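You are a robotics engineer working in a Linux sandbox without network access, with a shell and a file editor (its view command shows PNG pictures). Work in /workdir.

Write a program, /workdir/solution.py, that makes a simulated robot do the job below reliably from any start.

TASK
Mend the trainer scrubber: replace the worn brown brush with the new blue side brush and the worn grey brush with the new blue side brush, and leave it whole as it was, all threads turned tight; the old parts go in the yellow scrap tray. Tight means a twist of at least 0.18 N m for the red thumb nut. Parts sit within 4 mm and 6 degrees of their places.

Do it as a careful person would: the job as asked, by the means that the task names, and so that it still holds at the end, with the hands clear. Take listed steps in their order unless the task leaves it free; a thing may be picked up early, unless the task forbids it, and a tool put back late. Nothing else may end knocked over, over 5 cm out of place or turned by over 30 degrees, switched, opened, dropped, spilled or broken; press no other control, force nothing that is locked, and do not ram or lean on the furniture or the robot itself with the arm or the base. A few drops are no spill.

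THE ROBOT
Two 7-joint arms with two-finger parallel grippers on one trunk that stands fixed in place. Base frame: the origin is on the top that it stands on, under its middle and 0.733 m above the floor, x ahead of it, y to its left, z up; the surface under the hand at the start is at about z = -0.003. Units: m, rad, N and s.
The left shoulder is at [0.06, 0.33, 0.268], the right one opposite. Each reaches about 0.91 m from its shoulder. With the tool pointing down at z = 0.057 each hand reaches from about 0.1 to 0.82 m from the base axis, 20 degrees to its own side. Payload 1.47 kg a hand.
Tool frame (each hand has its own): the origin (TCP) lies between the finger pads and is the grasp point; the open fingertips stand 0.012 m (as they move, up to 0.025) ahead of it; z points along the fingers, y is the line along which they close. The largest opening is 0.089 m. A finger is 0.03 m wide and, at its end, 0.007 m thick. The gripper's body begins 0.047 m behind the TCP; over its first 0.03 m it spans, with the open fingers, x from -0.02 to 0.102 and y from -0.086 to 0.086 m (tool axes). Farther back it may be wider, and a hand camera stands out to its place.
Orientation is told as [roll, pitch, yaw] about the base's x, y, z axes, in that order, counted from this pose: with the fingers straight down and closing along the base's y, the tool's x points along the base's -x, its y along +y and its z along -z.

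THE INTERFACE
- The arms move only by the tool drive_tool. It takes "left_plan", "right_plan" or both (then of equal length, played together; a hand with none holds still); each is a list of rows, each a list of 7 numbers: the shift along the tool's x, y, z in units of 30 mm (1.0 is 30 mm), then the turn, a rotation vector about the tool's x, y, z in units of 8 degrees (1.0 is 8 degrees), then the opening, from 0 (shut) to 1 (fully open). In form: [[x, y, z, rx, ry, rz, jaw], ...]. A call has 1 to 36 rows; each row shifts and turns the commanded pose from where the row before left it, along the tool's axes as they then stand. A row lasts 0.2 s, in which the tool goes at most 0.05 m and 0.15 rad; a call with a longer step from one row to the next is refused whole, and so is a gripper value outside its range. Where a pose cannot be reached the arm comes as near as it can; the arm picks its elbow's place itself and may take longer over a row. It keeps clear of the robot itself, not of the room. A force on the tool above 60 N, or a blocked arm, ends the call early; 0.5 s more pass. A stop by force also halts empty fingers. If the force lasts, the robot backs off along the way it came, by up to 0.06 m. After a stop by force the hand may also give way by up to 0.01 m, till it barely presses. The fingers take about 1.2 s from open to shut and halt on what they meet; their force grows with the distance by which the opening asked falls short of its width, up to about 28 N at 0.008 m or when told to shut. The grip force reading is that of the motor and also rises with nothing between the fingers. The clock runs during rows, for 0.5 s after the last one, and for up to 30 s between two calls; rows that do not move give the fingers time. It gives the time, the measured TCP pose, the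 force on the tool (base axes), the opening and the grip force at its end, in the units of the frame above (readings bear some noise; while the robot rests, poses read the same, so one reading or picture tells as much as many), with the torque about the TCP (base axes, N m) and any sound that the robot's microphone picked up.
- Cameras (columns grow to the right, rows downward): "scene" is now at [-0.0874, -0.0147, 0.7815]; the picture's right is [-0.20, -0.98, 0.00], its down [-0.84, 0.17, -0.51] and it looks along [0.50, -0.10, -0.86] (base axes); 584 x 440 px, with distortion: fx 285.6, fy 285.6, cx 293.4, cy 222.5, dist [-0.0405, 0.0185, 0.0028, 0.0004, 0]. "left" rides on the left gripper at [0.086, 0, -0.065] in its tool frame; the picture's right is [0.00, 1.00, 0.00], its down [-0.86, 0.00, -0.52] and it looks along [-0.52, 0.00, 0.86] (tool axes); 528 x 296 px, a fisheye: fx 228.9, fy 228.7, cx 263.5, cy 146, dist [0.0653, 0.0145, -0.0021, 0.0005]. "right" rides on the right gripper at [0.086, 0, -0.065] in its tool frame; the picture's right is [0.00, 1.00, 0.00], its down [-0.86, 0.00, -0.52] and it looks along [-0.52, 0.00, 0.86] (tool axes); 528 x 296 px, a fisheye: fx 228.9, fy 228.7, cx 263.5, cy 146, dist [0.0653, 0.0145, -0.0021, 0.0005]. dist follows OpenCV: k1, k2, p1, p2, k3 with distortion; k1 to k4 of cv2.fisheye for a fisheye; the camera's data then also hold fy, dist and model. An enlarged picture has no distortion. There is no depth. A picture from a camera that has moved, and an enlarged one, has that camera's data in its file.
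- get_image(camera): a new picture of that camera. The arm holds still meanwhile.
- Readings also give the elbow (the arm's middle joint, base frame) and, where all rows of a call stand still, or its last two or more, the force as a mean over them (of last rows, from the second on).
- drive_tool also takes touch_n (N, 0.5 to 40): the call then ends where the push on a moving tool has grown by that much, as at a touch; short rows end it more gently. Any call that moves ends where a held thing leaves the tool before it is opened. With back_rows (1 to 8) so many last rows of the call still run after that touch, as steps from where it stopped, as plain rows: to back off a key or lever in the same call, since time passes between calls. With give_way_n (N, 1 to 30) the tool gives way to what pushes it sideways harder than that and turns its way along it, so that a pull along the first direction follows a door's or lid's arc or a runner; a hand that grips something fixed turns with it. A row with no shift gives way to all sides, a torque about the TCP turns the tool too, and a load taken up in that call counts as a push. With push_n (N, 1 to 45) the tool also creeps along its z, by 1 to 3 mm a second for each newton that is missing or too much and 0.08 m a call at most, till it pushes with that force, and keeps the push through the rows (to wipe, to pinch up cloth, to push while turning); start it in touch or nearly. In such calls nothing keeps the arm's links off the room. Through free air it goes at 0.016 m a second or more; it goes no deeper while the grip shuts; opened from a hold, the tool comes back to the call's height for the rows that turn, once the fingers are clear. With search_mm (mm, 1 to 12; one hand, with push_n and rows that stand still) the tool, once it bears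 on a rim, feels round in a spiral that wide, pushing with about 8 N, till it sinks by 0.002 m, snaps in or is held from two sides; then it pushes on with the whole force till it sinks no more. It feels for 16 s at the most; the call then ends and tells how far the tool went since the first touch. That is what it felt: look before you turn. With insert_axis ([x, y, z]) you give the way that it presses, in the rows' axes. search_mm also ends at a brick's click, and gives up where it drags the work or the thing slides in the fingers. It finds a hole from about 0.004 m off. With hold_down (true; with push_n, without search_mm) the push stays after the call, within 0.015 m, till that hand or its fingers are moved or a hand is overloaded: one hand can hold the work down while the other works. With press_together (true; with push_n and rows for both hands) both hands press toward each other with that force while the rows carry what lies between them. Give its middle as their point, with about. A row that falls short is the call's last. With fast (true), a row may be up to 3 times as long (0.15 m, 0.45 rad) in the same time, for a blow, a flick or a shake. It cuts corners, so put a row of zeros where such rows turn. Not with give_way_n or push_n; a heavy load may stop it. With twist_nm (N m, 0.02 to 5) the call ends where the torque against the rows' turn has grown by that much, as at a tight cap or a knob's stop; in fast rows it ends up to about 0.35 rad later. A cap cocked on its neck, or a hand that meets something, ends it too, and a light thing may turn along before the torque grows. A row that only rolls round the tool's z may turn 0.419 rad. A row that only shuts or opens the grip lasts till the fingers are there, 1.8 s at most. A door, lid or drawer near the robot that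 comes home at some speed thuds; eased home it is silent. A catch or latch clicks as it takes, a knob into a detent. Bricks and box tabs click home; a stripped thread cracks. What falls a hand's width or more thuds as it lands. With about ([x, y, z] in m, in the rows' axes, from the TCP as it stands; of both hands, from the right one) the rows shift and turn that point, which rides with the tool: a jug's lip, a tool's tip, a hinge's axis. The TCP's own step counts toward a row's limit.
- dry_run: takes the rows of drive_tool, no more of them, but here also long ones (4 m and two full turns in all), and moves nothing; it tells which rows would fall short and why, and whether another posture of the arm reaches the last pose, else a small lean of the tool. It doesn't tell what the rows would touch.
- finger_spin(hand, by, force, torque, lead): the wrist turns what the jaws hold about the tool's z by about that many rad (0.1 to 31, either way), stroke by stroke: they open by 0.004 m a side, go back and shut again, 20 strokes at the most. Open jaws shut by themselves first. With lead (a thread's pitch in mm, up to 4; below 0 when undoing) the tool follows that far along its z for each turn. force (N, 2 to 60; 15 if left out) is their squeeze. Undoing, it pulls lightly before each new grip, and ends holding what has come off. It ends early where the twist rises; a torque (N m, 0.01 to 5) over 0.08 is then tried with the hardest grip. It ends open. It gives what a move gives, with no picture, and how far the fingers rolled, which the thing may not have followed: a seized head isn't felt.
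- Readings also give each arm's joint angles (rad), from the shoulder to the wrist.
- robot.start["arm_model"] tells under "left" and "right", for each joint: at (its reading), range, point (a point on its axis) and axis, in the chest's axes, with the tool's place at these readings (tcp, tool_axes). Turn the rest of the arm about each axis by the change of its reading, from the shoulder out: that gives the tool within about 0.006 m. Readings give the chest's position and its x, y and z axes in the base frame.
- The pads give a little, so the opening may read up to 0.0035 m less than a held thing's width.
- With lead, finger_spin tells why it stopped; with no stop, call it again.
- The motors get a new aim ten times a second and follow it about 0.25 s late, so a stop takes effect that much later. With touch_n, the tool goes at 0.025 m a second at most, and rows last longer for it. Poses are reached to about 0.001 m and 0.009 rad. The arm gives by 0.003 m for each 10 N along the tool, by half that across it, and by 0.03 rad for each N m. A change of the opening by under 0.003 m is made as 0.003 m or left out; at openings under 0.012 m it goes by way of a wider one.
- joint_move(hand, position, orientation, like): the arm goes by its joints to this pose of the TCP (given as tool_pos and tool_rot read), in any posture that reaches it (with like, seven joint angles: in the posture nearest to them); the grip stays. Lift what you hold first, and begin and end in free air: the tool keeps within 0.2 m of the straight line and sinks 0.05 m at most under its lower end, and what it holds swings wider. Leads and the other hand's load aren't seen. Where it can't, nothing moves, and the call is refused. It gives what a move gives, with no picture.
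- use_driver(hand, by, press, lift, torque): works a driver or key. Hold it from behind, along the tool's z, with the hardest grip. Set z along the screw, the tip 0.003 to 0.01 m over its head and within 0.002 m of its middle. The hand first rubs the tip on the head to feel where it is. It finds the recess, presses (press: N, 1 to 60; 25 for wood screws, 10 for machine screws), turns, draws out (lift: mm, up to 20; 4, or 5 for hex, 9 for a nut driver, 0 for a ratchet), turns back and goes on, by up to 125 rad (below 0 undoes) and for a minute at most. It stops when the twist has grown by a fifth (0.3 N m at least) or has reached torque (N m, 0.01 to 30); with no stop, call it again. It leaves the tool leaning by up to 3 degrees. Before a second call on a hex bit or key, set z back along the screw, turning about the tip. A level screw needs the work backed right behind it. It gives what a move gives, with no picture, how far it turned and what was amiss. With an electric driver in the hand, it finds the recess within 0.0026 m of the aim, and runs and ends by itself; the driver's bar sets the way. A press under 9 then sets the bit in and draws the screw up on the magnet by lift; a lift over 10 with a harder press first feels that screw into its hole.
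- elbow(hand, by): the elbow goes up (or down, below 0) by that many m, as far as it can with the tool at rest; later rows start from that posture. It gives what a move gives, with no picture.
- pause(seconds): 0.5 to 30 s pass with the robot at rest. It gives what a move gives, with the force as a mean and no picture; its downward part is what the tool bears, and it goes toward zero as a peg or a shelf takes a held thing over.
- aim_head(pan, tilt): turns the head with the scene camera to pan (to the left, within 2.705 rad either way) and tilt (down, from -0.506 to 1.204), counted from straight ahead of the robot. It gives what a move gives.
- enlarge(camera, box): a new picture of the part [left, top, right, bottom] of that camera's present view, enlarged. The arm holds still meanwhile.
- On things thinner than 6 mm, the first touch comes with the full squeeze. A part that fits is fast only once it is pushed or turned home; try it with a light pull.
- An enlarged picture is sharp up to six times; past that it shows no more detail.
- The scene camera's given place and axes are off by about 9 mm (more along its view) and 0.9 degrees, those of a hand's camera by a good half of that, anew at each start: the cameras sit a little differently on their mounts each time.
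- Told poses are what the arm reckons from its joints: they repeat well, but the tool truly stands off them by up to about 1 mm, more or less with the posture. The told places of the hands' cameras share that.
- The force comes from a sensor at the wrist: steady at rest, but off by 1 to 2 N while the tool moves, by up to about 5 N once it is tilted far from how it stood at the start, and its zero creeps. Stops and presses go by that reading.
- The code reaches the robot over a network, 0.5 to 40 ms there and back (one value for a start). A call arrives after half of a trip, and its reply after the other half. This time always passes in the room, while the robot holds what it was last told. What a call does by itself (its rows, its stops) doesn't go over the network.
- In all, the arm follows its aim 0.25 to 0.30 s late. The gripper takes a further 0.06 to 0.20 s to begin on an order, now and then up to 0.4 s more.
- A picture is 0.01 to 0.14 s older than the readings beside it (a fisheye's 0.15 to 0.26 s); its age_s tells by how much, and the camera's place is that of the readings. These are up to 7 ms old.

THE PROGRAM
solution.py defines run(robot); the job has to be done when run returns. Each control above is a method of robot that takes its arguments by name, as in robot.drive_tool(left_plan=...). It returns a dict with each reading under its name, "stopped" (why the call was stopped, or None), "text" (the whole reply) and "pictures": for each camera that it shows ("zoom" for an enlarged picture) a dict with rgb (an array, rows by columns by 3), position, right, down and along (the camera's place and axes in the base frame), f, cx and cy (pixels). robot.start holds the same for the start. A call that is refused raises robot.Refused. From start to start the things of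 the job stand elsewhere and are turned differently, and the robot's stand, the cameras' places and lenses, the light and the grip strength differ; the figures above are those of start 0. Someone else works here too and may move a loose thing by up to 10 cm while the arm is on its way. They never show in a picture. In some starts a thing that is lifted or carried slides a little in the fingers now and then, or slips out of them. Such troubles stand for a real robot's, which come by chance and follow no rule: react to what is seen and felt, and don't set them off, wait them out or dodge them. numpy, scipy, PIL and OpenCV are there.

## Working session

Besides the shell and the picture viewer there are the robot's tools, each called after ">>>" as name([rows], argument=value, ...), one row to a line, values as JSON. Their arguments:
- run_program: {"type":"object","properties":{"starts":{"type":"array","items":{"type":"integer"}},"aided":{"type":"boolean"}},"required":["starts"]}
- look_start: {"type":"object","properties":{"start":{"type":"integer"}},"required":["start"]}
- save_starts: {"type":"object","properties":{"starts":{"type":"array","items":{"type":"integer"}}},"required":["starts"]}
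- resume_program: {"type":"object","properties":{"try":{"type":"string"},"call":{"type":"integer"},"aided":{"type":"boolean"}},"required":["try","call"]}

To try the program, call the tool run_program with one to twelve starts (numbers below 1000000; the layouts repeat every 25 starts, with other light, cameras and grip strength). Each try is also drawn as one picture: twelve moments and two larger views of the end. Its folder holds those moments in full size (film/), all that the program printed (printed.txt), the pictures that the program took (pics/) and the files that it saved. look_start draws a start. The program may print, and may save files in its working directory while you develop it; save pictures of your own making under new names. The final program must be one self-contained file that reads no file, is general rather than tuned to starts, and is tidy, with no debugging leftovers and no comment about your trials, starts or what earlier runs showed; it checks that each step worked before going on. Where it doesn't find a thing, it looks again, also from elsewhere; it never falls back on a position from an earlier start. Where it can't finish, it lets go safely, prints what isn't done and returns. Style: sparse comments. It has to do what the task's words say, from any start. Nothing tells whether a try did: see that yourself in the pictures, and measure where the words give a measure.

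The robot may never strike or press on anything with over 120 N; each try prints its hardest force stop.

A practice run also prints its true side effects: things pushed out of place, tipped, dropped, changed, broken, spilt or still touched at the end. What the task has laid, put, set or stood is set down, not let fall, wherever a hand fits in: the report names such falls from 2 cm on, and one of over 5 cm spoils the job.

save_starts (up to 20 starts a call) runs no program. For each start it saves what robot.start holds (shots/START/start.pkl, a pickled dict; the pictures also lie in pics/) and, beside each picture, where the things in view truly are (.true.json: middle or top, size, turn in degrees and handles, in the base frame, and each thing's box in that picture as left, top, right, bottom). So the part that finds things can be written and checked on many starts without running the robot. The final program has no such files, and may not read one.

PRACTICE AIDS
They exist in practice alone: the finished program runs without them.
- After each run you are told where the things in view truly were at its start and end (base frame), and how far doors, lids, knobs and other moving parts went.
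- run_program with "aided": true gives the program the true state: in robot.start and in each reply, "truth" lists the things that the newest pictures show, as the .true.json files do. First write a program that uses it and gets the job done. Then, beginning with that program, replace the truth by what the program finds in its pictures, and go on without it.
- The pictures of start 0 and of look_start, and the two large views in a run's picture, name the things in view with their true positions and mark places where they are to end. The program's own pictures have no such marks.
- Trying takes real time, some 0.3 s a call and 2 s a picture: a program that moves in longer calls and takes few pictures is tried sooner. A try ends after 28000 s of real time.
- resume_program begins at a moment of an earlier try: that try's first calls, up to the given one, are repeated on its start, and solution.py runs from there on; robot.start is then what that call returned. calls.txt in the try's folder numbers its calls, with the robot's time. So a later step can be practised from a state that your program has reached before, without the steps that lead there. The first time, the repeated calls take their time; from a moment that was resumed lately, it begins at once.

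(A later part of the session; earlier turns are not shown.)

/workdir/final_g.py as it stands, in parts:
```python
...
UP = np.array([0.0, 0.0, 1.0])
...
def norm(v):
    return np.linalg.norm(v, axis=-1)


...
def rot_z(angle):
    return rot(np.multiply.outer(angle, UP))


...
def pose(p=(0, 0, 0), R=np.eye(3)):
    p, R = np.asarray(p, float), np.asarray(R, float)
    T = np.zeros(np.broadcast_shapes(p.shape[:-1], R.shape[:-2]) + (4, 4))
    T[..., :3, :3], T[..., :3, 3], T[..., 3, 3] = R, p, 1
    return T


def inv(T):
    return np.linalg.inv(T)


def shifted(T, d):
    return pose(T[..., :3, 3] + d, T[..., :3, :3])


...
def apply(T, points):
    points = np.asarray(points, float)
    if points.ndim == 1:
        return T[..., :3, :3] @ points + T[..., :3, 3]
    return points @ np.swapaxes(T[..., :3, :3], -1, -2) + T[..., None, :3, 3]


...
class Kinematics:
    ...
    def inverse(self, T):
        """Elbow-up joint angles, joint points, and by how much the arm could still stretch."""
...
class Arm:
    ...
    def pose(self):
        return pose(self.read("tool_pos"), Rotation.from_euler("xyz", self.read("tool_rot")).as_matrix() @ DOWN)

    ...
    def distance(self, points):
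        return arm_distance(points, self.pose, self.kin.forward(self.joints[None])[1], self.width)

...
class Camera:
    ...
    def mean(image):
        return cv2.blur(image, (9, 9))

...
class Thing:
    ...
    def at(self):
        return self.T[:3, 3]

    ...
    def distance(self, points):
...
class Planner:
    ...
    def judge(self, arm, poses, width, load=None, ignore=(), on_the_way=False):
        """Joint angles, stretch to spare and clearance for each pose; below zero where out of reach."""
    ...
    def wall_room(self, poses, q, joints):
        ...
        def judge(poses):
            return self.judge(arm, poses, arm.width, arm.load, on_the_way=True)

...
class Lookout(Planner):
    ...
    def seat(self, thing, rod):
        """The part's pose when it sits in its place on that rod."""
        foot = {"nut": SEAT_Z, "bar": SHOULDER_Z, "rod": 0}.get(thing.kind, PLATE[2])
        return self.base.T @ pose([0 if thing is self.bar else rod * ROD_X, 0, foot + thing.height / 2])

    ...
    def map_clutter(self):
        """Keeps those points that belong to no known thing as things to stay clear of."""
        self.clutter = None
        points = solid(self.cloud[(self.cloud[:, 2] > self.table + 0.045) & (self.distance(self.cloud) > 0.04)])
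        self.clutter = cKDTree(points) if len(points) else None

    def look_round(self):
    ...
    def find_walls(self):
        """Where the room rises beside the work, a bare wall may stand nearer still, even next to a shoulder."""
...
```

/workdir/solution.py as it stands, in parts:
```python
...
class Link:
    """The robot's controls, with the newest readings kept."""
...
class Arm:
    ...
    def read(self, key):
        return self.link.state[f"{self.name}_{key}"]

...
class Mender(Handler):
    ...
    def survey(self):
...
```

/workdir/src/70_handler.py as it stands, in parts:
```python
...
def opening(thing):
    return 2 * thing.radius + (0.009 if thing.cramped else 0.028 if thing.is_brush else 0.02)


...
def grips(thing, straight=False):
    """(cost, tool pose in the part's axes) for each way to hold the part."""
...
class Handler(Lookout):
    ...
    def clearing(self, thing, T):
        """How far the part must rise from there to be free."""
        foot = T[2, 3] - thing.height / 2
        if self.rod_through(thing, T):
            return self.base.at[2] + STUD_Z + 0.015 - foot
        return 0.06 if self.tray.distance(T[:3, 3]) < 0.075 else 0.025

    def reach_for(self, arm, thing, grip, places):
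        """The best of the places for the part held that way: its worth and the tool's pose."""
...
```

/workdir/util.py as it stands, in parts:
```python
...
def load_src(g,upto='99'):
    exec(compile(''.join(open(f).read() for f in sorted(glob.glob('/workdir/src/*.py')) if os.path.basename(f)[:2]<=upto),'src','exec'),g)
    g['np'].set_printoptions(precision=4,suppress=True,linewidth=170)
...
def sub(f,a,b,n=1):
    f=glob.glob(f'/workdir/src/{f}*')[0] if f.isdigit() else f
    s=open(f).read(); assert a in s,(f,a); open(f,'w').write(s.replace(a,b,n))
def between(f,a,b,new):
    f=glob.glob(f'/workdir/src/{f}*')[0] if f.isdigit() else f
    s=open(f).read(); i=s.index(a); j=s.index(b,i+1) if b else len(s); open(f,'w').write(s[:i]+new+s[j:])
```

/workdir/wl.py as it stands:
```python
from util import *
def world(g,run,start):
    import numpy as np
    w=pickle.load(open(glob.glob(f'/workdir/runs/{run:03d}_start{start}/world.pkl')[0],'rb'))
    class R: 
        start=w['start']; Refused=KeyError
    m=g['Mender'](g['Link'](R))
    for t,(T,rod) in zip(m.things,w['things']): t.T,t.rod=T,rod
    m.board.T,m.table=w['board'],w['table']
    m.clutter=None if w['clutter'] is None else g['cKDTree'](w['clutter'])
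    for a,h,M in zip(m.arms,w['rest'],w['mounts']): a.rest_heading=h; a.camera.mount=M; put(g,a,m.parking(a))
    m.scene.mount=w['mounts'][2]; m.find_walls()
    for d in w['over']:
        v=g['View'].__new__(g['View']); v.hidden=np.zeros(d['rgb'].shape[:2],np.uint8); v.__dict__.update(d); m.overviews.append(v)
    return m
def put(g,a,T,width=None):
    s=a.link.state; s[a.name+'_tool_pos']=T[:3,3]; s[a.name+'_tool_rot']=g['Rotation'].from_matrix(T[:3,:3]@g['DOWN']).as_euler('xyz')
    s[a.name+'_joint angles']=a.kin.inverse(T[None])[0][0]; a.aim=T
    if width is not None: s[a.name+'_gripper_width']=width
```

View /workdir/pics/m.png

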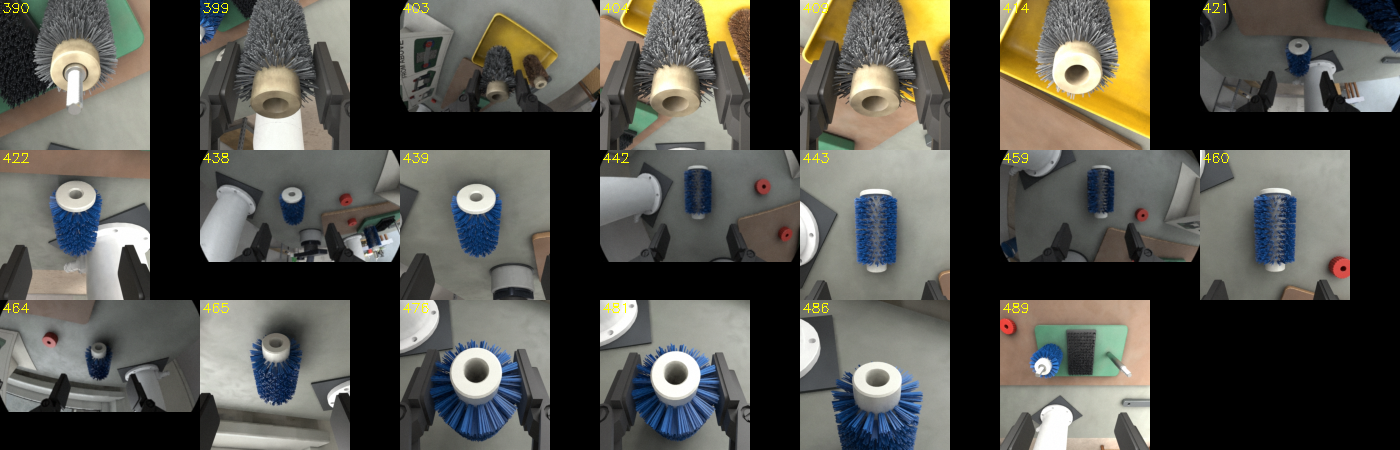

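>>> run_program(starts=[284,285,286,287,288,289,290,291,292,293,294,295])

```text
start 284: the program ran to its end; ended at 1005 s after 656 calls; force stops 0; side effects: none; picture: runs/060_start284/film.png
truly, at the start (base frame, m): trainer scrubber base middle [0.495, -0.01, 0.078], turned 179.0 degrees; silver tie bar middle [0.495, -0.01, 0.132], turned 179.0 degrees; blue side brush middle [0.743, 0.083, 0.054], turned 69.0 degrees; blue side brush middle [0.676, -0.029, 0.054], turned 156.0 degrees; red thumb nut middle [0.567, -0.012, 0.148], turned 179.0 degrees; red thumb nut middle [0.423, -0.009, 0.15], turned -49.0 degrees; worn brown brush middle [0.567, -0.012, 0.072], turned 179.0 degrees; worn grey brush middle [0.423, -0.009, 0.072], turned 179.0 degrees; scrap tray top [0.154, -0.027, -0.004], turned 178.0 degrees; scrubber leaflet middle [0.571, -0.321, 0.125], turned 177.0 degrees; scrubber work board middle [0.505, -0.02, -0.002], turned 179.0 degrees; yellow scrap tray middle [0.154, -0.027, 0.012], turned 178.0 degrees
truly, at the end (base frame, m): trainer scrubber base middle [0.495, -0.011, 0.078], turned 179.0 degrees; silver tie bar middle [0.496, -0.011, 0.132], turned 179.0 degrees; blue side brush middle [0.567, -0.012, 0.072], turned 49.0 degrees; blue side brush middle [0.424, -0.01, 0.072], turned 140.0 degrees; red thumb nut middle [0.567, -0.012, 0.148], turned 98.0 degrees; red thumb nut middle [0.423, -0.01, 0.148], turned 90.0 degrees; worn brown brush middle [0.154, -0.083, 0.046], turned 134.0 degrees; worn grey brush middle [0.155, 0.027, 0.046], turned 164.0 degrees; scrap tray top [0.154, -0.027, -0.004], turned 178.0 degrees; scrubber leaflet middle [0.571, -0.321, 0.125], turned 177.0 degrees
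The scrubber is mended.

start 285: the simulator could not run this start; take another

start 286: the program ran to its end; ended at 936 s after 605 calls; force stops 0; side effects: none; picture: runs/060_start286/film.png
truly, at the start (base frame, m): trainer scrubber base middle [0.498, -0.042, 0.08], turned -6.0 degrees; silver tie bar middle [0.498, -0.042, 0.134], turned -6.0 degrees; blue side brush middle [0.29, -0.121, 0.056], turned -18.0 degrees; blue side brush middle [0.31, 0.034, 0.056], turned -6.0 degrees; red thumb nut middle [0.426, -0.034, 0.151], turned 35.0 degrees; red thumb nut middle [0.569, -0.049, 0.151], turned 25.0 degrees; worn brown brush middle [0.426, -0.034, 0.074], turned -6.0 degrees; worn grey brush middle [0.569, -0.049, 0.074], turned -6.0 degrees; scrap tray top [0.883, -0.067, -0.003], turned 12.0 degrees; scrubber leaflet middle [0.626, 0.22, 0.126], turned -12.0 degrees; scrubber work board middle [0.489, -0.031, -0.001], turned -6.0 degrees
truly, at the end (base frame, m): trainer scrubber base middle [0.497, -0.042, 0.08], turned -6.0 degrees; silver tie bar middle [0.498, -0.042, 0.134], turned -6.0 degrees; blue side brush middle [0.425, -0.034, 0.074], turned -30.0 degrees; blue side brush middle [0.568, -0.049, 0.074], turned -11.0 degrees; red thumb nut middle [0.426, -0.034, 0.15], turned 72.0 degrees; red thumb nut middle [0.569, -0.049, 0.15], turned 81.0 degrees; worn brown brush middle [0.874, -0.127, 0.048], turned 28.0 degrees; worn grey brush middle [0.847, -0.017, 0.048], turned -88.0 degrees; scrap tray top [0.883, -0.067, -0.003], turned 12.0 degrees; scrubber leaflet middle [0.626, 0.22, 0.126], turned -12.0 degrees
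The scrubber is mended.

start 287: the program ran to its end; ended at 664 s after 358 calls; force stops 0; side effects: none; picture: runs/060_start287/film.png
truly, at the start (base frame, m): trainer scrubber base middle [0.282, 0.156, 0.077], turned -89.0 degrees; silver tie bar middle [0.282, 0.156, 0.131], turned -89.0 degrees; blue side brush middle [0.234, 0.35, 0.053], turned -89.0 degrees; blue side brush middle [0.369, 0.37, 0.053], turned -14.0 degrees; red thumb nut middle [0.281, 0.228, 0.147], turned -89.0 degrees; red thumb nut middle [0.283, 0.084, 0.147], turned -89.0 degrees; worn brown brush middle [0.281, 0.228, 0.071], turned -89.0 degrees; worn grey brush middle [0.283, 0.084, 0.071], turned -89.0 degrees; scrap tray top [0.328, -0.239, -0.005], turned -104.0 degrees; scrubber leaflet middle [0.562, 0.065, 0.123], turned -86.0 degrees; scrubber work board middle [0.291, 0.166, -0.003], turned -89.0 degrees; yellow scrap tray middle [0.328, -0.239, 0.011], turned -104.0 degrees
truly, at the end (base frame, m): trainer scrubber base middle [0.282, 0.156, 0.077], turned -89.0 degrees; silver tie bar middle [0.062, 0.113, -0.002], turned -44.0 degrees; blue side brush middle [0.234, 0.35, 0.053], turned -89.0 degrees; blue side brush middle [0.369, 0.37, 0.053], turned -14.0 degrees; red thumb nut middle [0.286, -0.044, 0.011], turned 171.0 degrees; red thumb nut middle [0.365, -0.024, 0.011], turned -150.0 degrees; worn brown brush middle [0.274, -0.228, 0.045], turned 142.0 degrees; worn grey brush middle [0.283, 0.084, 0.071], turned -89.0 degrees; scrap tray top [0.328, -0.239, -0.005], turned -104.0 degrees
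Stopped: no hand gets at the first blue brush. Not done: fit the first blue brush; put the worn grey brush in the tray; fit the second blue brush; put the tie bar back; screw the first thumb nut on tight; screw the second thumb nut on tight.

start 288: the program ran to its end; ended at 961 s after 615 calls; force stops 0; side effects: none; picture: runs/060_start288/film.png
truly, at the start (base frame, m): trainer scrubber base middle [0.498, 0.069, 0.085], turned 7.0 degrees; silver tie bar middle [0.498, 0.069, 0.139], turned 7.0 degrees; blue side brush middle [0.291, -0.039, 0.061], turned -87.0 degrees; blue side brush middle [0.342, 0.048, 0.061], turned -102.0 degrees; red thumb nut middle [0.427, 0.061, 0.155], turned 7.0 degrees; red thumb nut middle [0.57, 0.078, 0.155], turned 7.0 degrees; worn brown brush middle [0.427, 0.061, 0.079], turned 7.0 degrees; worn grey brush middle [0.57, 0.078, 0.079], turned 7.0 degrees; scrap tray top [0.877, 0.112, 0.003], turned 18.0 degrees; scrubber leaflet middle [0.446, 0.37, 0.131], turned 7.0 degrees; scrubber work board middle [0.487, 0.078, 0.005], turned 7.0 degrees
truly, at the end (base frame, m): trainer scrubber base middle [0.498, 0.069, 0.085], turned 6.0 degrees; silver tie bar middle [0.499, 0.068, 0.139], turned 6.0 degrees; blue side brush middle [0.426, 0.061, 0.079], turned -37.0 degrees; blue side brush middle [0.57, 0.077, 0.079], turned 19.0 degrees; red thumb nut middle [0.427, 0.061, 0.155], turned -74.0 degrees; red thumb nut middle [0.57, 0.077, 0.155], turned -69.0 degrees; worn brown brush middle [0.84, 0.156, 0.053], turned -42.0 degrees; worn grey brush middle [0.874, 0.052, 0.053], turned -21.0 degrees; scrap tray top [0.877, 0.112, 0.003], turned 18.0 degrees; scrubber leaflet middle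 [0.446, 0.37, 0.131], turned 7.0 degrees
The scrubber is mended.

start 289: the program ran to its end; ended at 136 s after 111 calls; force stops 0; side effects: none; picture: runs/060_start289/film.png
truly, at the start (base frame, m): trainer scrubber base middle [0.548, -0.033, 0.078], turned 176.0 degrees; silver tie bar middle [0.548, -0.033, 0.132], turned 176.0 degrees; blue side brush middle [0.671, 0.124, 0.02], turned 174.0 degrees; red thumb nut middle [0.477, -0.029, 0.149], turned -55.0 degrees; worn grey brush middle [0.477, -0.029, 0.072], turned -123.0 degrees; scrap tray top [0.188, -0.006, -0.004], turned 169.0 degrees; scrubber leaflet middle [0.651, -0.069, 0.135], turned -138.0 degrees; scrubber work board middle [0.559, -0.045, -0.002], turned 177.0 degrees; yellow scrap tray middle [0.188, -0.006, 0.012], turned 169.0 degrees
truly, at the end (base frame, m): trainer scrubber base middle [0.548, -0.033, 0.078], turned 176.0 degrees; blue side brush middle [0.671, 0.124, 0.02], turned 174.0 degrees; worn grey brush middle [0.477, -0.029, 0.072], turned -123.0 degrees; scrap tray top [0.188, -0.006, -0.004], turned 169.0 degrees; scrubber leaflet middle [0.642, -0.064, 0.131], turned -140.0 degrees
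Stopped: the scrubber was not found. Not done: undo the first thumb nut; undo the second thumb nut; take off the tie bar; put the worn brown brush in the tray; fit the first blue brush; put the worn grey brush in the tray; fit the second blue brush; put the tie bar back; screw the first thumb nut on tight; screw the second thumb nut on tight.

start 290: the program ran to its end; ended at 950 s after 635 calls; force stops 0; side effects: none; picture: runs/060_start290/film.png
truly, at the start (base frame, m): trainer scrubber base middle [0.466, 0.042, 0.081], turned 5.0 degrees; silver tie bar middle [0.466, 0.042, 0.135], turned 5.0 degrees; blue side brush middle [0.229, -0.068, 0.057], turned 112.0 degrees; blue side brush middle [0.268, 0.035, 0.057], turned -75.0 degrees; red thumb nut middle [0.394, 0.036, 0.151], turned 5.0 degrees; red thumb nut middle [0.538, 0.048, 0.153], turned -118.0 degrees; worn brown brush middle [0.394, 0.036, 0.075], turned 5.0 degrees; worn grey brush middle [0.538, 0.048, 0.075], turned 5.0 degrees; scrap tray top [0.826, 0.112, -0.002], turned 19.0 degrees; scrubber work board middle [0.455, 0.051, 0.0], turned 5.0 degrees; scrubber leaflet middle [0.493, 0.488, 0.119], turned -1.0 degrees
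truly, at the end (base frame, m): trainer scrubber base middle [0.467, 0.043, 0.081], turned 5.0 degrees; silver tie bar middle [0.467, 0.043, 0.135], turned 5.0 degrees; blue side brush middle [0.396, 0.037, 0.075], turned 129.0 degrees; blue side brush middle [0.539, 0.049, 0.075], turned -94.0 degrees; red thumb nut middle [0.396, 0.037, 0.151], turned -91.0 degrees; red thumb nut middle [0.539, 0.049, 0.151], turned 22.0 degrees; worn brown brush middle [0.791, 0.157, 0.049], turned -26.0 degrees; worn grey brush middle [0.845, 0.057, 0.049], turned -36.0 degrees; scrap tray top [0.826, 0.112, -0.002], turned 19.0 degrees; scrubber leaflet middle [0.493, 0.488, 0.119], turned -1.0 degrees
The scrubber is mended.

start 291: the program ran to its end; ended at 916 s after 597 calls; force stops 0; side effects: none; picture: runs/060_start291/film.png
truly, at the start (base frame, m): trainer scrubber base middle [0.487, 0.014, 0.086], turned 1.0 degrees; silver tie bar middle [0.487, 0.014, 0.14], turned 1.0 degrees; blue side brush middle [0.278, -0.128, 0.05], turned -127.0 degrees; blue side brush middle [0.319, 0.034, 0.062], turned -173.0 degrees; red thumb nut middle [0.415, 0.013, 0.159], turned -49.0 degrees; red thumb nut middle [0.559, 0.016, 0.157], turned 153.0 degrees; worn brown brush middle [0.415, 0.013, 0.08], turned 1.0 degrees; worn grey brush middle [0.559, 0.016, 0.08], turned 1.0 degrees; scrap tray top [0.877, 0.03, 0.004], turned -20.0 degrees; scrubber leaflet middle [0.534, 0.305, 0.133], turned 0.0 degrees; scrubber work board middle [0.477, 0.024, 0.006], turned 1.0 degrees
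truly, at the end (base frame, m): trainer scrubber base middle [0.488, 0.013, 0.086], turned 1.0 degrees; silver tie bar middle [0.488, 0.013, 0.14], turned 2.0 degrees; blue side brush middle [0.416, 0.011, 0.08], turned -86.0 degrees; blue side brush middle [0.56, 0.015, 0.08], turned 93.0 degrees; red thumb nut middle [0.416, 0.011, 0.156], turned 103.0 degrees; red thumb nut middle [0.56, 0.015, 0.156], turned 73.0 degrees; worn brown brush middle [0.89, -0.047, 0.054], turned -75.0 degrees; worn grey brush middle [0.823, -0.018, 0.054], turned 1.0 degrees; scrap tray top [0.877, 0.03, 0.004], turned -20.0 degrees; scrubber leaflet middle [0.534, 0.305, 0.133], turned 0.0 degrees
The scrubber is mended.

start 292: the program ran to its end; ended at 1026 s after 645 calls; force stops 0; side effects: none; picture: runs/060_start292/film.png
truly, at the start (base frame, m): trainer scrubber base middle [0.312, -0.155, 0.078], turned -40.0 degrees; silver tie bar middle [0.312, -0.155, 0.132], turned -40.0 degrees; blue side brush middle [0.101, -0.037, 0.054], turned -165.0 degrees; blue side brush middle [0.177, 0.013, 0.054], turned -116.0 degrees; red thumb nut middle [0.257, -0.108, 0.149], turned 43.0 degrees; red thumb nut middle [0.367, -0.201, 0.149], turned -117.0 degrees; worn brown brush middle [0.257, -0.108, 0.072], turned -40.0 degrees; worn grey brush middle [0.367, -0.201, 0.072], turned -40.0 degrees; scrap tray top [0.625, -0.372, -0.005], turned -13.0 degrees; scrubber leaflet middle [0.523, 0.038, 0.124], turned -39.0 degrees; scrubber work board middle [0.31, -0.141, -0.003], turned -40.0 degrees
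truly, at the end (base frame, m): trainer scrubber base middle [0.312, -0.155, 0.078], turned -40.0 degrees; silver tie bar middle [0.312, -0.155, 0.132], turned -40.0 degrees; blue side brush middle [0.367, -0.201, 0.072], turned -140.0 degrees; blue side brush middle [0.257, -0.108, 0.072], turned -75.0 degrees; red thumb nut middle [0.257, -0.108, 0.148], turned -17.0 degrees; red thumb nut middle [0.367, -0.201, 0.148], turned -76.0 degrees; worn brown brush middle [0.613, -0.423, 0.046], turned -103.0 degrees; worn grey brush middle [0.636, -0.319, 0.046], turned -42.0 degrees; scrap tray top [0.625, -0.372, -0.005], turned -13.0 degrees; scrubber leaflet middle [0.523, 0.038, 0.124], turned -39.0 degrees
The scrubber is mended.

start 293: the program ran to its end; ended at 1056 s after 660 calls; force stops 0; side effects: none; picture: runs/060_start293/film.png
truly, at the start (base frame, m): trainer scrubber base middle [0.465, 0.018, 0.077], turned 0.0 degrees; silver tie bar middle [0.465, 0.018, 0.131], turned 0.0 degrees; blue side brush middle [0.249, -0.122, 0.041], turned 116.0 degrees; blue side brush middle [0.468, -0.076, 0.053], turned -72.0 degrees; red thumb nut middle [0.393, 0.018, 0.147], turned 0.0 degrees; red thumb nut middle [0.537, 0.018, 0.149], turned -72.0 degrees; worn brown brush middle [0.393, 0.018, 0.071], turned 0.0 degrees; worn grey brush middle [0.537, 0.018, 0.071], turned 0.0 degrees; scrap tray top [0.835, 0.001, -0.005], turned -13.0 degrees; scrubber leaflet middle [0.55, 0.295, 0.123], turned -5.0 degrees; scrubber work board middle [0.455, 0.028, -0.003], turned 0.0 degrees
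truly, at the end (base frame, m): trainer scrubber base middle [0.464, 0.019, 0.077], turned 0.0 degrees; silver tie bar middle [0.465, 0.018, 0.131], turned 0.0 degrees; blue side brush middle [0.392, 0.018, 0.071], turned 141.0 degrees; blue side brush middle [0.536, 0.019, 0.071], turned -45.0 degrees; red thumb nut middle [0.392, 0.019, 0.147], turned -74.0 degrees; red thumb nut middle [0.536, 0.019, 0.147], turned -119.0 degrees; worn brown brush middle [0.803, -0.048, 0.045], turned -72.0 degrees; worn grey brush middle [0.826, 0.054, 0.045], turned 37.0 degrees; scrap tray top [0.835, 0.001, -0.005], turned -13.0 degrees; scrubber leaflet middle [0.55, 0.295, 0.123], turned -5.0 degrees
The scrubber is mended.

start 294: the program ran to its end; ended at 973 s after 649 calls; force stops 0; side effects: none; picture: runs/060_start294/film.png
truly, at the start (base frame, m): trainer scrubber base middle [0.35, 0.147, 0.086], turned -92.0 degrees; silver tie bar middle [0.35, 0.147, 0.14], turned -92.0 degrees; blue side brush middle [0.288, 0.376, 0.062], turned -173.0 degrees; blue side brush middle [0.419, 0.356, 0.062], turned -20.0 degrees; red thumb nut middle [0.352, 0.219, 0.156], turned -92.0 degrees; red thumb nut middle [0.348, 0.075, 0.158], turned -102.0 degrees; worn brown brush middle [0.352, 0.219, 0.08], turned -92.0 degrees; worn grey brush middle [0.348, 0.075, 0.08], turned -92.0 degrees; scrap tray top [0.355, -0.239, 0.004], turned -88.0 degrees; scrubber leaflet middle [0.625, 0.187, 0.132], turned -89.0 degrees; scrubber work board middle [0.36, 0.157, 0.006], turned -92.0 degrees; yellow scrap tray middle [0.355, -0.239, 0.02], turned -88.0 degrees
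truly, at the end (base frame, m): trainer scrubber base middle [0.35, 0.147, 0.086], turned -92.0 degrees; silver tie bar middle [0.35, 0.147, 0.14], turned -92.0 degrees; blue side brush middle [0.352, 0.219, 0.08], turned -172.0 degrees; blue side brush middle [0.348, 0.075, 0.08], turned -75.0 degrees; red thumb nut middle [0.352, 0.219, 0.156], turned -166.0 degrees; red thumb nut middle [0.348, 0.075, 0.156], turned -75.0 degrees; worn brown brush middle [0.301, -0.239, 0.054], turned -144.0 degrees; worn grey brush middle [0.411, -0.238, 0.054], turned -103.0 degrees; scrap tray top [0.355, -0.239, 0.004], turned -88.0 degrees; scrubber leaflet middle [0.625, 0.187, 0.132], turned -89.0 degrees
The scrubber is mended.

start 295: the simulator could not run this start; take another
```

```bash
cd /workdir; for s in 285 295; do ls runs/060_start$s 2>&1 | tr '\n' ' '; ls runs/060_start$s/pics 2>/dev/null | tail -1; done; cat src/*.py exp/dbg.py > solution.py; cat >> solution.py <<'E'


def run(robot):
    Mender(Link(robot)).survey()
E
python -c "import solution"; rm -f log.txt
```

```text
ls: cannot access 'runs/060_start285': No such file or directory ls: cannot access 'runs/060_start295': No such file or directory 
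```

>>> run_program(starts=[287], aided=true)

```text
start 287: the program ran to its end; ended at 157 s after 111 calls; force stops 0; side effects: none; picture: runs/061_start287/film.png
truly, at the start (base frame, m): trainer scrubber base middle [0.282, 0.156, 0.077], turned -89.0 degrees; silver tie bar middle [0.282, 0.156, 0.131], turned -89.0 degrees; blue side brush middle [0.234, 0.35, 0.053], turned -89.0 degrees; blue side brush middle [0.369, 0.37, 0.053], turned -14.0 degrees; red thumb nut middle [0.281, 0.228, 0.147], turned -89.0 degrees; red thumb nut middle [0.283, 0.084, 0.147], turned -89.0 degrees; worn brown brush middle [0.281, 0.228, 0.071], turned -89.0 degrees; worn grey brush middle [0.283, 0.084, 0.071], turned -89.0 degrees; scrap tray top [0.328, -0.239, -0.005], turned -104.0 degrees; scrubber leaflet middle [0.562, 0.065, 0.123], turned -86.0 degrees; scrubber work board middle [0.291, 0.166, -0.003], turned -89.0 degrees; yellow scrap tray middle [0.328, -0.239, 0.011], turned -104.0 degrees
truly, at the end (base frame, m): trainer scrubber base middle [0.282, 0.156, 0.077], turned -89.0 degrees; silver tie bar middle [0.282, 0.156, 0.131], turned -89.0 degrees; blue side brush middle [0.234, 0.35, 0.053], turned -89.0 degrees; blue side brush middle [0.369, 0.37, 0.053], turned -14.0 degrees; red thumb nut middle [0.281, 0.228, 0.147], turned -89.0 degrees; red thumb nut middle [0.283, 0.084, 0.147], turned -89.0 degrees; worn brown brush middle [0.281, 0.228, 0.071], turned -89.0 degrees; worn grey brush middle [0.283, 0.084, 0.071], turned -89.0 degrees; scrap tray top [0.328, -0.239, -0.005], turned -104.0 degrees; scrubber work board middle [0.291, 0.166, -0.003], turned -89.0 degrees
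```

```bash
cd /workdir; cat > /tmp/e.py <<'E'
from wl import *
load_src(globals())
m=world(globals(),61,287)
print(m.walls,[t.at for t in m.new])
for t,p in zip([*m.nuts,m.bar,m.worn[0]],[(0.286,-0.044,0.011),(0.365,-0.024,0.011),(0.062,0.113,0),(0.274,-0.228,0.045)]): t.T=pose(p); t.rod=0
for b in m.new:
  print([[round(float(m.reach_for(a,b,g,(b.T[None],0))[0]),1) for _,g in grips(b)] for a in m.arms].__repr__().replace('-inf','.'))
b=min(m.new,key=lambda t:t.at[0]); g=grips(b,True)[0][1]
for S in b.T,m.seat(b,-1):
 for a in m.arms:
  print(a.name,m.reach_for(a,b,g,(S[None],0))[0])
  poses=S@pose(R=rot_z(np.linspace(0,2*np.pi,8,endpoint=False)))@g
  for nm,way in ('at',poses),('hov',poses@pose(-UP*0.08)),('up',shifted(poses,UP*m.clearing(b,S))):
    q,sp,room=m.judge(a,way,opening(b),ignore=[b,m.rods[-1]]); J=a.kin.inverse(way)[1]
    print(' ',nm,sp[0].round(3),room.round(3),'wall',m.wall_room(way,q,J)[0].round(3),q[0,:6].round(2),J[0,3].round(2))
E
PYTHONPATH=.:$PYTHONPATH python /tmp/e.py; grep -n WALLGAP -B8 -A3 exp/dbg.py | cut -c1-200 | head -24
```

```text
[(array([0.9999, 0.0151, 0.    ]), np.float64(0.7226196237300181))] [array([0.3693, 0.3706, 0.0544]), array([0.2343, 0.3512, 0.0549])]
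[[1.0, 1.0, 1.0, 0.9, 1.0, 0.8, 1.0, 0.6, 1.0, 0.4, 1.0], [., ., ., 0.7, 0.7, 0.8, 0.6, 0.7, 0.7, 0.6, 0.5]]
[[., 0.6, 0.7, 0.5, 0.9, 0.4, 0.9, ., 0.8, ., 0.6], [., ., ., ., ., ., ., ., ., ., .]]
left -inf
  at -1.0 [-1. -1. -1. -1. -1. -1. -1. -1.] wall 0.433 [-0.12 -1.08  0.    3.2  -0.    1.01] [-0.17  0.3   0.45]
  hov 0.469 [-0.025  0.02   0.002  0.03   0.03   0.02   0.002  0.001] wall 0.433 [-0.12 -1.19  0.    3.   -0.    1.32] [-0.19  0.3   0.43]
  up -1.0 [-1. -1. -1. -1. -1. -1. -1. -1.] wall 0.433 [-0.12 -1.14  0.    3.15 -0.    1.13] [-0.18  0.3   0.44]
right -inf
  at 0.019 [-0.022 -0.022 -0.022 -0.022 -0.022 -0.022 -0.022 -0.022] wall 0.433 [ 1.32  1.02  0.    0.88 -0.    1.24] [ 0.13 -0.06  0.38]
  hov 0.005 [-0.061 -0.011 -0.028 -0.006 -0.006 -0.011 -0.028 -0.036] wall 0.433 [ 1.32  1.02  0.    0.65 -0.    1.47] [ 0.13 -0.06  0.38]
  up 0.015 [-0.034 -0.01  -0.01  -0.01  -0.01  -0.01  -0.01  -0.013] wall 0.433 [ 1.32  1.01  0.    0.84 -0.    1.3 ] [ 0.13 -0.06  0.38]
left -inf
  at 0.46 [-0.02  -0.024 -0.02  -0.023 -0.02  -0.024 -0.02  -0.02 ] wall 0.389 [ 0.44 -0.65  0.    2.97  0.    0.82] [-0.06  0.39  0.53]
  hov 0.412 [-0.012 -0.029 -0.011 -0.031 -0.012 -0.029 -0.011  0.001] wall 0.389 [ 0.44 -0.81  0.    2.81  0.    1.14] [-0.1   0.4   0.51]
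  up 0.362 [ 0.003 -0.016  0.01   0.013  0.003 -0.016  0.01   0.033] wall 0.389 [ 0.44 -0.84  0.    2.64  0.    1.35] [-0.11  0.41  0.5 ]
right -inf
  at 0.118 [-0.02  -0.024 -0.02  -0.023 -0.02  -0.024 -0.02  -0.02 ] wall 0.389 [1.19 0.55 0.   1.63 0.   0.96] [ 0.13 -0.15  0.49]
  hov 0.099 [-0.012 -0.029 -0.011 -0.031 -0.012 -0.029 -0.011  0.001] wall 0.389 [1.19 0.47 0.   1.53 0.   1.15] [ 0.13 -0.16  0.51]
  up 0.076 [ 0.003 -0.016  0.01   0.013  0.003 -0.016  0.01   0.019] wall 0.389 [ 1.19  0.44  0.    1.38 -0.    1.32] [ 0.12 -0.17  0.51]
27-    try: r=_call(self,control,**k)
28-    except Trouble as e: log('!! refused',e); raise
29-    if re.search('sound|thud|crack|click',r['text']): log('!! SOUND',[l for l in r['text'].split('\n') if re.search('sound|thud|crack|click',l)])
30-    if 'leant' in r['text']: log('!! LEANT',[l for l in r['text'].split('\n') if 'leant' in l])
31-    M=_G.get('m')
32-    for n,o in (M.walls if M else ()):
33-        for a in M.arms:
34-            g=o-np.array(a.read('elbow'))@n-0.1
35:            if g<_G.get('gap',0.025)-0.003: _G['gap']=g; log('!! WALLGAP',a.name,round(g,3),a.joints[:3])
36-    if _G['n']<12 and control=='drive_tool': log('ELB',r['left_elbow'],r['right_elbow'])
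37-    if r.get('pictures') and 'truth' in r: _G['truth']=r['truth']
38-    for t in r.get('truth') or ():
```

View /workdir/runs/061_start287/pics/000_scene.png

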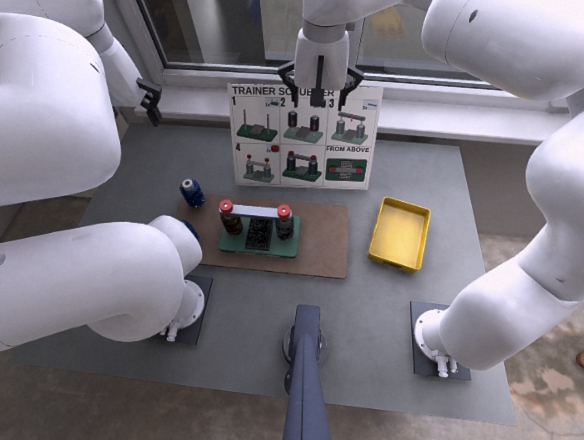

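```bash
cd /workdir; cat > /tmp/e.py <<'E'
from wl import *
import re
load_src(globals())
m=world(globals(),61,287)
P=m.clutter.data; near=P[norm((P-m.rods[-1].at)[:,:2])<0.2]; print(len(near),near.min(0),near.max(0)); print(near[::max(1,len(near)//12)])
from scipy.sparse.csgraph import connected_components
for f in sorted(glob.glob('runs/*/world.pkl')):
    r,s=map(int,re.findall(r'(\d+)_start(\d+)',f)[0])
    w=pickle.load(open(f,'rb')); P=w['clutter']
    if P is None or r<20: continue
    t=cKDTree(P); n,l=connected_components(t.sparse_distance_matrix(t,0.03))
    B=w['things'][0][0]; out=[]
    for k in range(n):
        Q=apply(inv(B),P[l==k])
        if np.any((np.abs(Q[:,0])<0.45)&(np.abs(Q[:,1])<0.17)): out.append(f'{len(Q)}@{Q.mean(0).round(2)}z{Q[:,2].min():.2f}')
    print(r,s,*out)
E
PYTHONPATH=.:$PYTHONPATH python /tmp/e.py
```

```text
50 [0.228 0.132 0.036] [0.48  0.288 0.276]
[[0.228 0.132 0.252]
 [0.228 0.156 0.228]
 [0.228 0.168 0.228]
 [0.24  0.144 0.24 ]
 [0.24  0.18  0.24 ]
 [0.24  0.192 0.264]
 [0.252 0.18  0.228]
 [0.468 0.18  0.036]
 [0.468 0.204 0.048]
 [0.468 0.24  0.036]
 [0.468 0.276 0.036]
 [0.48  0.216 0.048]
 [0.48  0.228 0.06 ]]
20 30
20 37 21@[ 0.28 -0.08  0.11]z0.08
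24 10
24 11
24 20
24 31
24 34
24 40
24 43 1283@[0.09 0.26 0.13]z0.03
24 46
25 11
25 13
25 15
25 16
25 17
25 22
25 43 1303@[0.08 0.26 0.13]z0.03
25 6 1343@[0.   0.25 0.12]z0.03
26 11
26 43 1313@[0.08 0.26 0.13]z0.03
27 11
27 43 1267@[0.09 0.26 0.13]z0.03
28 13
28 16
29 16 1300@[0.05 0.27 0.13]z0.04
33 101
35 101
35 109
37 210 1275@[0.21 0.24 0.12]z0.03
40 210 2235@[0.23 0.21 0.13]z0.03
43 218 1764@[0.1  0.25 0.14]z0.03
49 257
49 258
53 266
53 270 369@[0.37 0.17 0.1 ]z0.03 22@[0.39 0.02 0.04]z0.03 21@[0.42 0.08 0.11]z0.08 36@[0.45 0.11 0.29]z0.27
56 266
56 270 418@[0.38 0.16 0.1 ]z0.03 18@[0.38 0.02 0.04]z0.03 44@[0.45 0.11 0.28]z0.25
57 266
57 270 393@[0.37 0.16 0.11]z0.03 23@[0.38 0.02 0.04]z0.03 45@[0.46 0.11 0.28]z0.25
59 279 1458@[-0.06  0.25  0.12]z0.04
59 280
61 287 28@[-0.01 -0.04  0.24]z0.21
```

```bash
cd /workdir; cat > /tmp/e.py <<'E'
from util import *
sub('60','''        self.clutter = cKDTree(points) if len(points) else None
''','''        # A few points that hang in the air over the work, far from all others, are mismatches.
        hanging = [len(around) < 100 and points[around, 2].min() > self.table + 0.085
                   for around in cKDTree(points).query_ball_point(points, 0.15)]
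        points = points[~np.array(hanging, bool) | (self.distance(points) > 0.25)]
        self.clutter = cKDTree(points) if len(points) else None
''')
from wl import *
import re
load_src(globals())
for f in sorted(glob.glob('runs/*/world.pkl')):
    r,s=map(int,re.findall(r'(\d+)_start(\d+)',f)[0])
    if r<20: continue
    try: m=world(globals(),r,s)
    except Exception as e: continue
    if m.clutter is None: continue
    P=m.clutter.data; m.cloud=P; solid0=solid; solid=lambda p:P; w0=[round(float(o),3) for _,o in m.walls]
    m.map_clutter(); solid=solid0; m.walls=[]; m.find_walls(); w1=[round(float(o),3) for _,o in m.walls]
    gone=P[m.clutter.query(P)[0]>1e-6]
    if len(gone) or w0!=w1: print(r,s,len(gone),gone.min(0),gone.max(0),w0,w1)
m.cloud=np.empty((0,3)); m.map_clutter(); print(m.clutter)
E
export PYTHONPATH=.:$PYTHONPATH OMP_NUM_THREADS=1; python /tmp/e.py; python /tmp/reg.py src | tail -3
```

```text
20 30 16 [0.096 0.564 0.204] [0.12  0.612 0.264] [0.487] [0.487]
20 37 21 [ 0.204 -0.156  0.084] [ 0.216 -0.096  0.144] [0.725] [0.725]
24 11 11 [0.06  0.54  0.216] [0.108 0.612 0.24 ] [0.465] [0.465]
24 34 1 [ 0.24  -0.576  0.24 ] [ 0.24  -0.576  0.24 ] [0.459] [0.459]
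25 11 5 [0.06  0.552 0.216] [0.108 0.588 0.228] [0.465] [0.465]
25 17 1 [0.156 0.624 0.228] [0.156 0.624 0.228] [0.531] [0.531]
26 11 13 [0.048 0.552 0.216] [0.108 0.6   0.24 ] [0.465] [0.465]
27 11 15 [0.048 0.552 0.216] [0.108 0.612 0.24 ] [0.465] [0.465]
37 210 1 [0.024 0.648 0.156] [0.024 0.648 0.156] [0.452] [0.452]
49 258 21 [0.12  0.564 0.18 ] [0.144 0.6   0.252] [0.499] [0.499]
56 270 1 [0.9   0.204 0.252] [0.9   0.204 0.252] [0.456, 1.252] [0.456, 1.252]
57 270 1 [0.924 0.204 0.264] [0.924 0.204 0.264] [0.456, 1.264] [0.456, 1.264]
59 280 13 [0.096 0.588 0.168] [0.108 0.612 0.228] [0.485] [0.485]
61 287 28 [0.228 0.132 0.216] [0.252 0.204 0.276] [0.723] [0.723]
None
(59, 279) r0.9 r0.8 r0.8 l0.2[0.022 0.055] r1.0 l0.6[ 0.022 -0.055] C -- r1.0 l1.0 r1.0
(59, 280) l0.9 r0.6 r0.7 r1.0[0.    0.055] r0.8 r1.0[ 0.    -0.055] C -- r0.8 l1.0 r0.9
(61, 287) l0.9 l0.8 C l0.6 l1.0[-0.     0.055] C -- l1.0[ 0.    -0.055] C -- C -- C -- l0.6
```

```bash
cd /workdir; python - <<'E'
s=open('/tmp/e.py').read()
s='''from util import *
between('60',"        # A few points that hang in the air","        self.clutter = cKDTree(points) if",\'\'\'        if self.base.T is not None:
            # A few points that hang in the air over the work, far from all others, are mismatches.
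            hanging = [len(around) < 100 and points[around, 2].min() > self.table + 0.085
                       for around in cKDTree(points).query_ball_point(points, 0.15)]
            points = points[~np.array(hanging, bool) | (self.base.distance(points) > 0.33)]
\'\'\')
sub('/tmp/reg.py',"    out=[]\\n","    out=[]; m.cloud=m.clutter.data; globals()['solid']=lambda p:m.cloud; m.map_clutter()\\n")
'''+s[s.index('from wl'):]
open('/tmp/e.py','w').write(s)
E
export PYTHONPATH=.:$PYTHONPATH OMP_NUM_THREADS=1; python /tmp/e.py; python /tmp/reg.py src | tail -1; cat src/*.py > solution.py; python lint.py; cp solution.py final_h.py
```

```text
20 37 21 [ 0.204 -0.156  0.084] [ 0.216 -0.096  0.144] [0.725] [0.725]
61 287 28 [0.228 0.132 0.216] [0.252 0.204 0.276] [0.723] [0.723]
None
(61, 287) r0.9 r0.8 l0.6 r1.0[ 0.    -0.055] l0.8 l1.0[-0.     0.055] C -- l0.9 r1.0 r1.0
unused local bar_edges {'eye'}
unused def run
undefined set()
```

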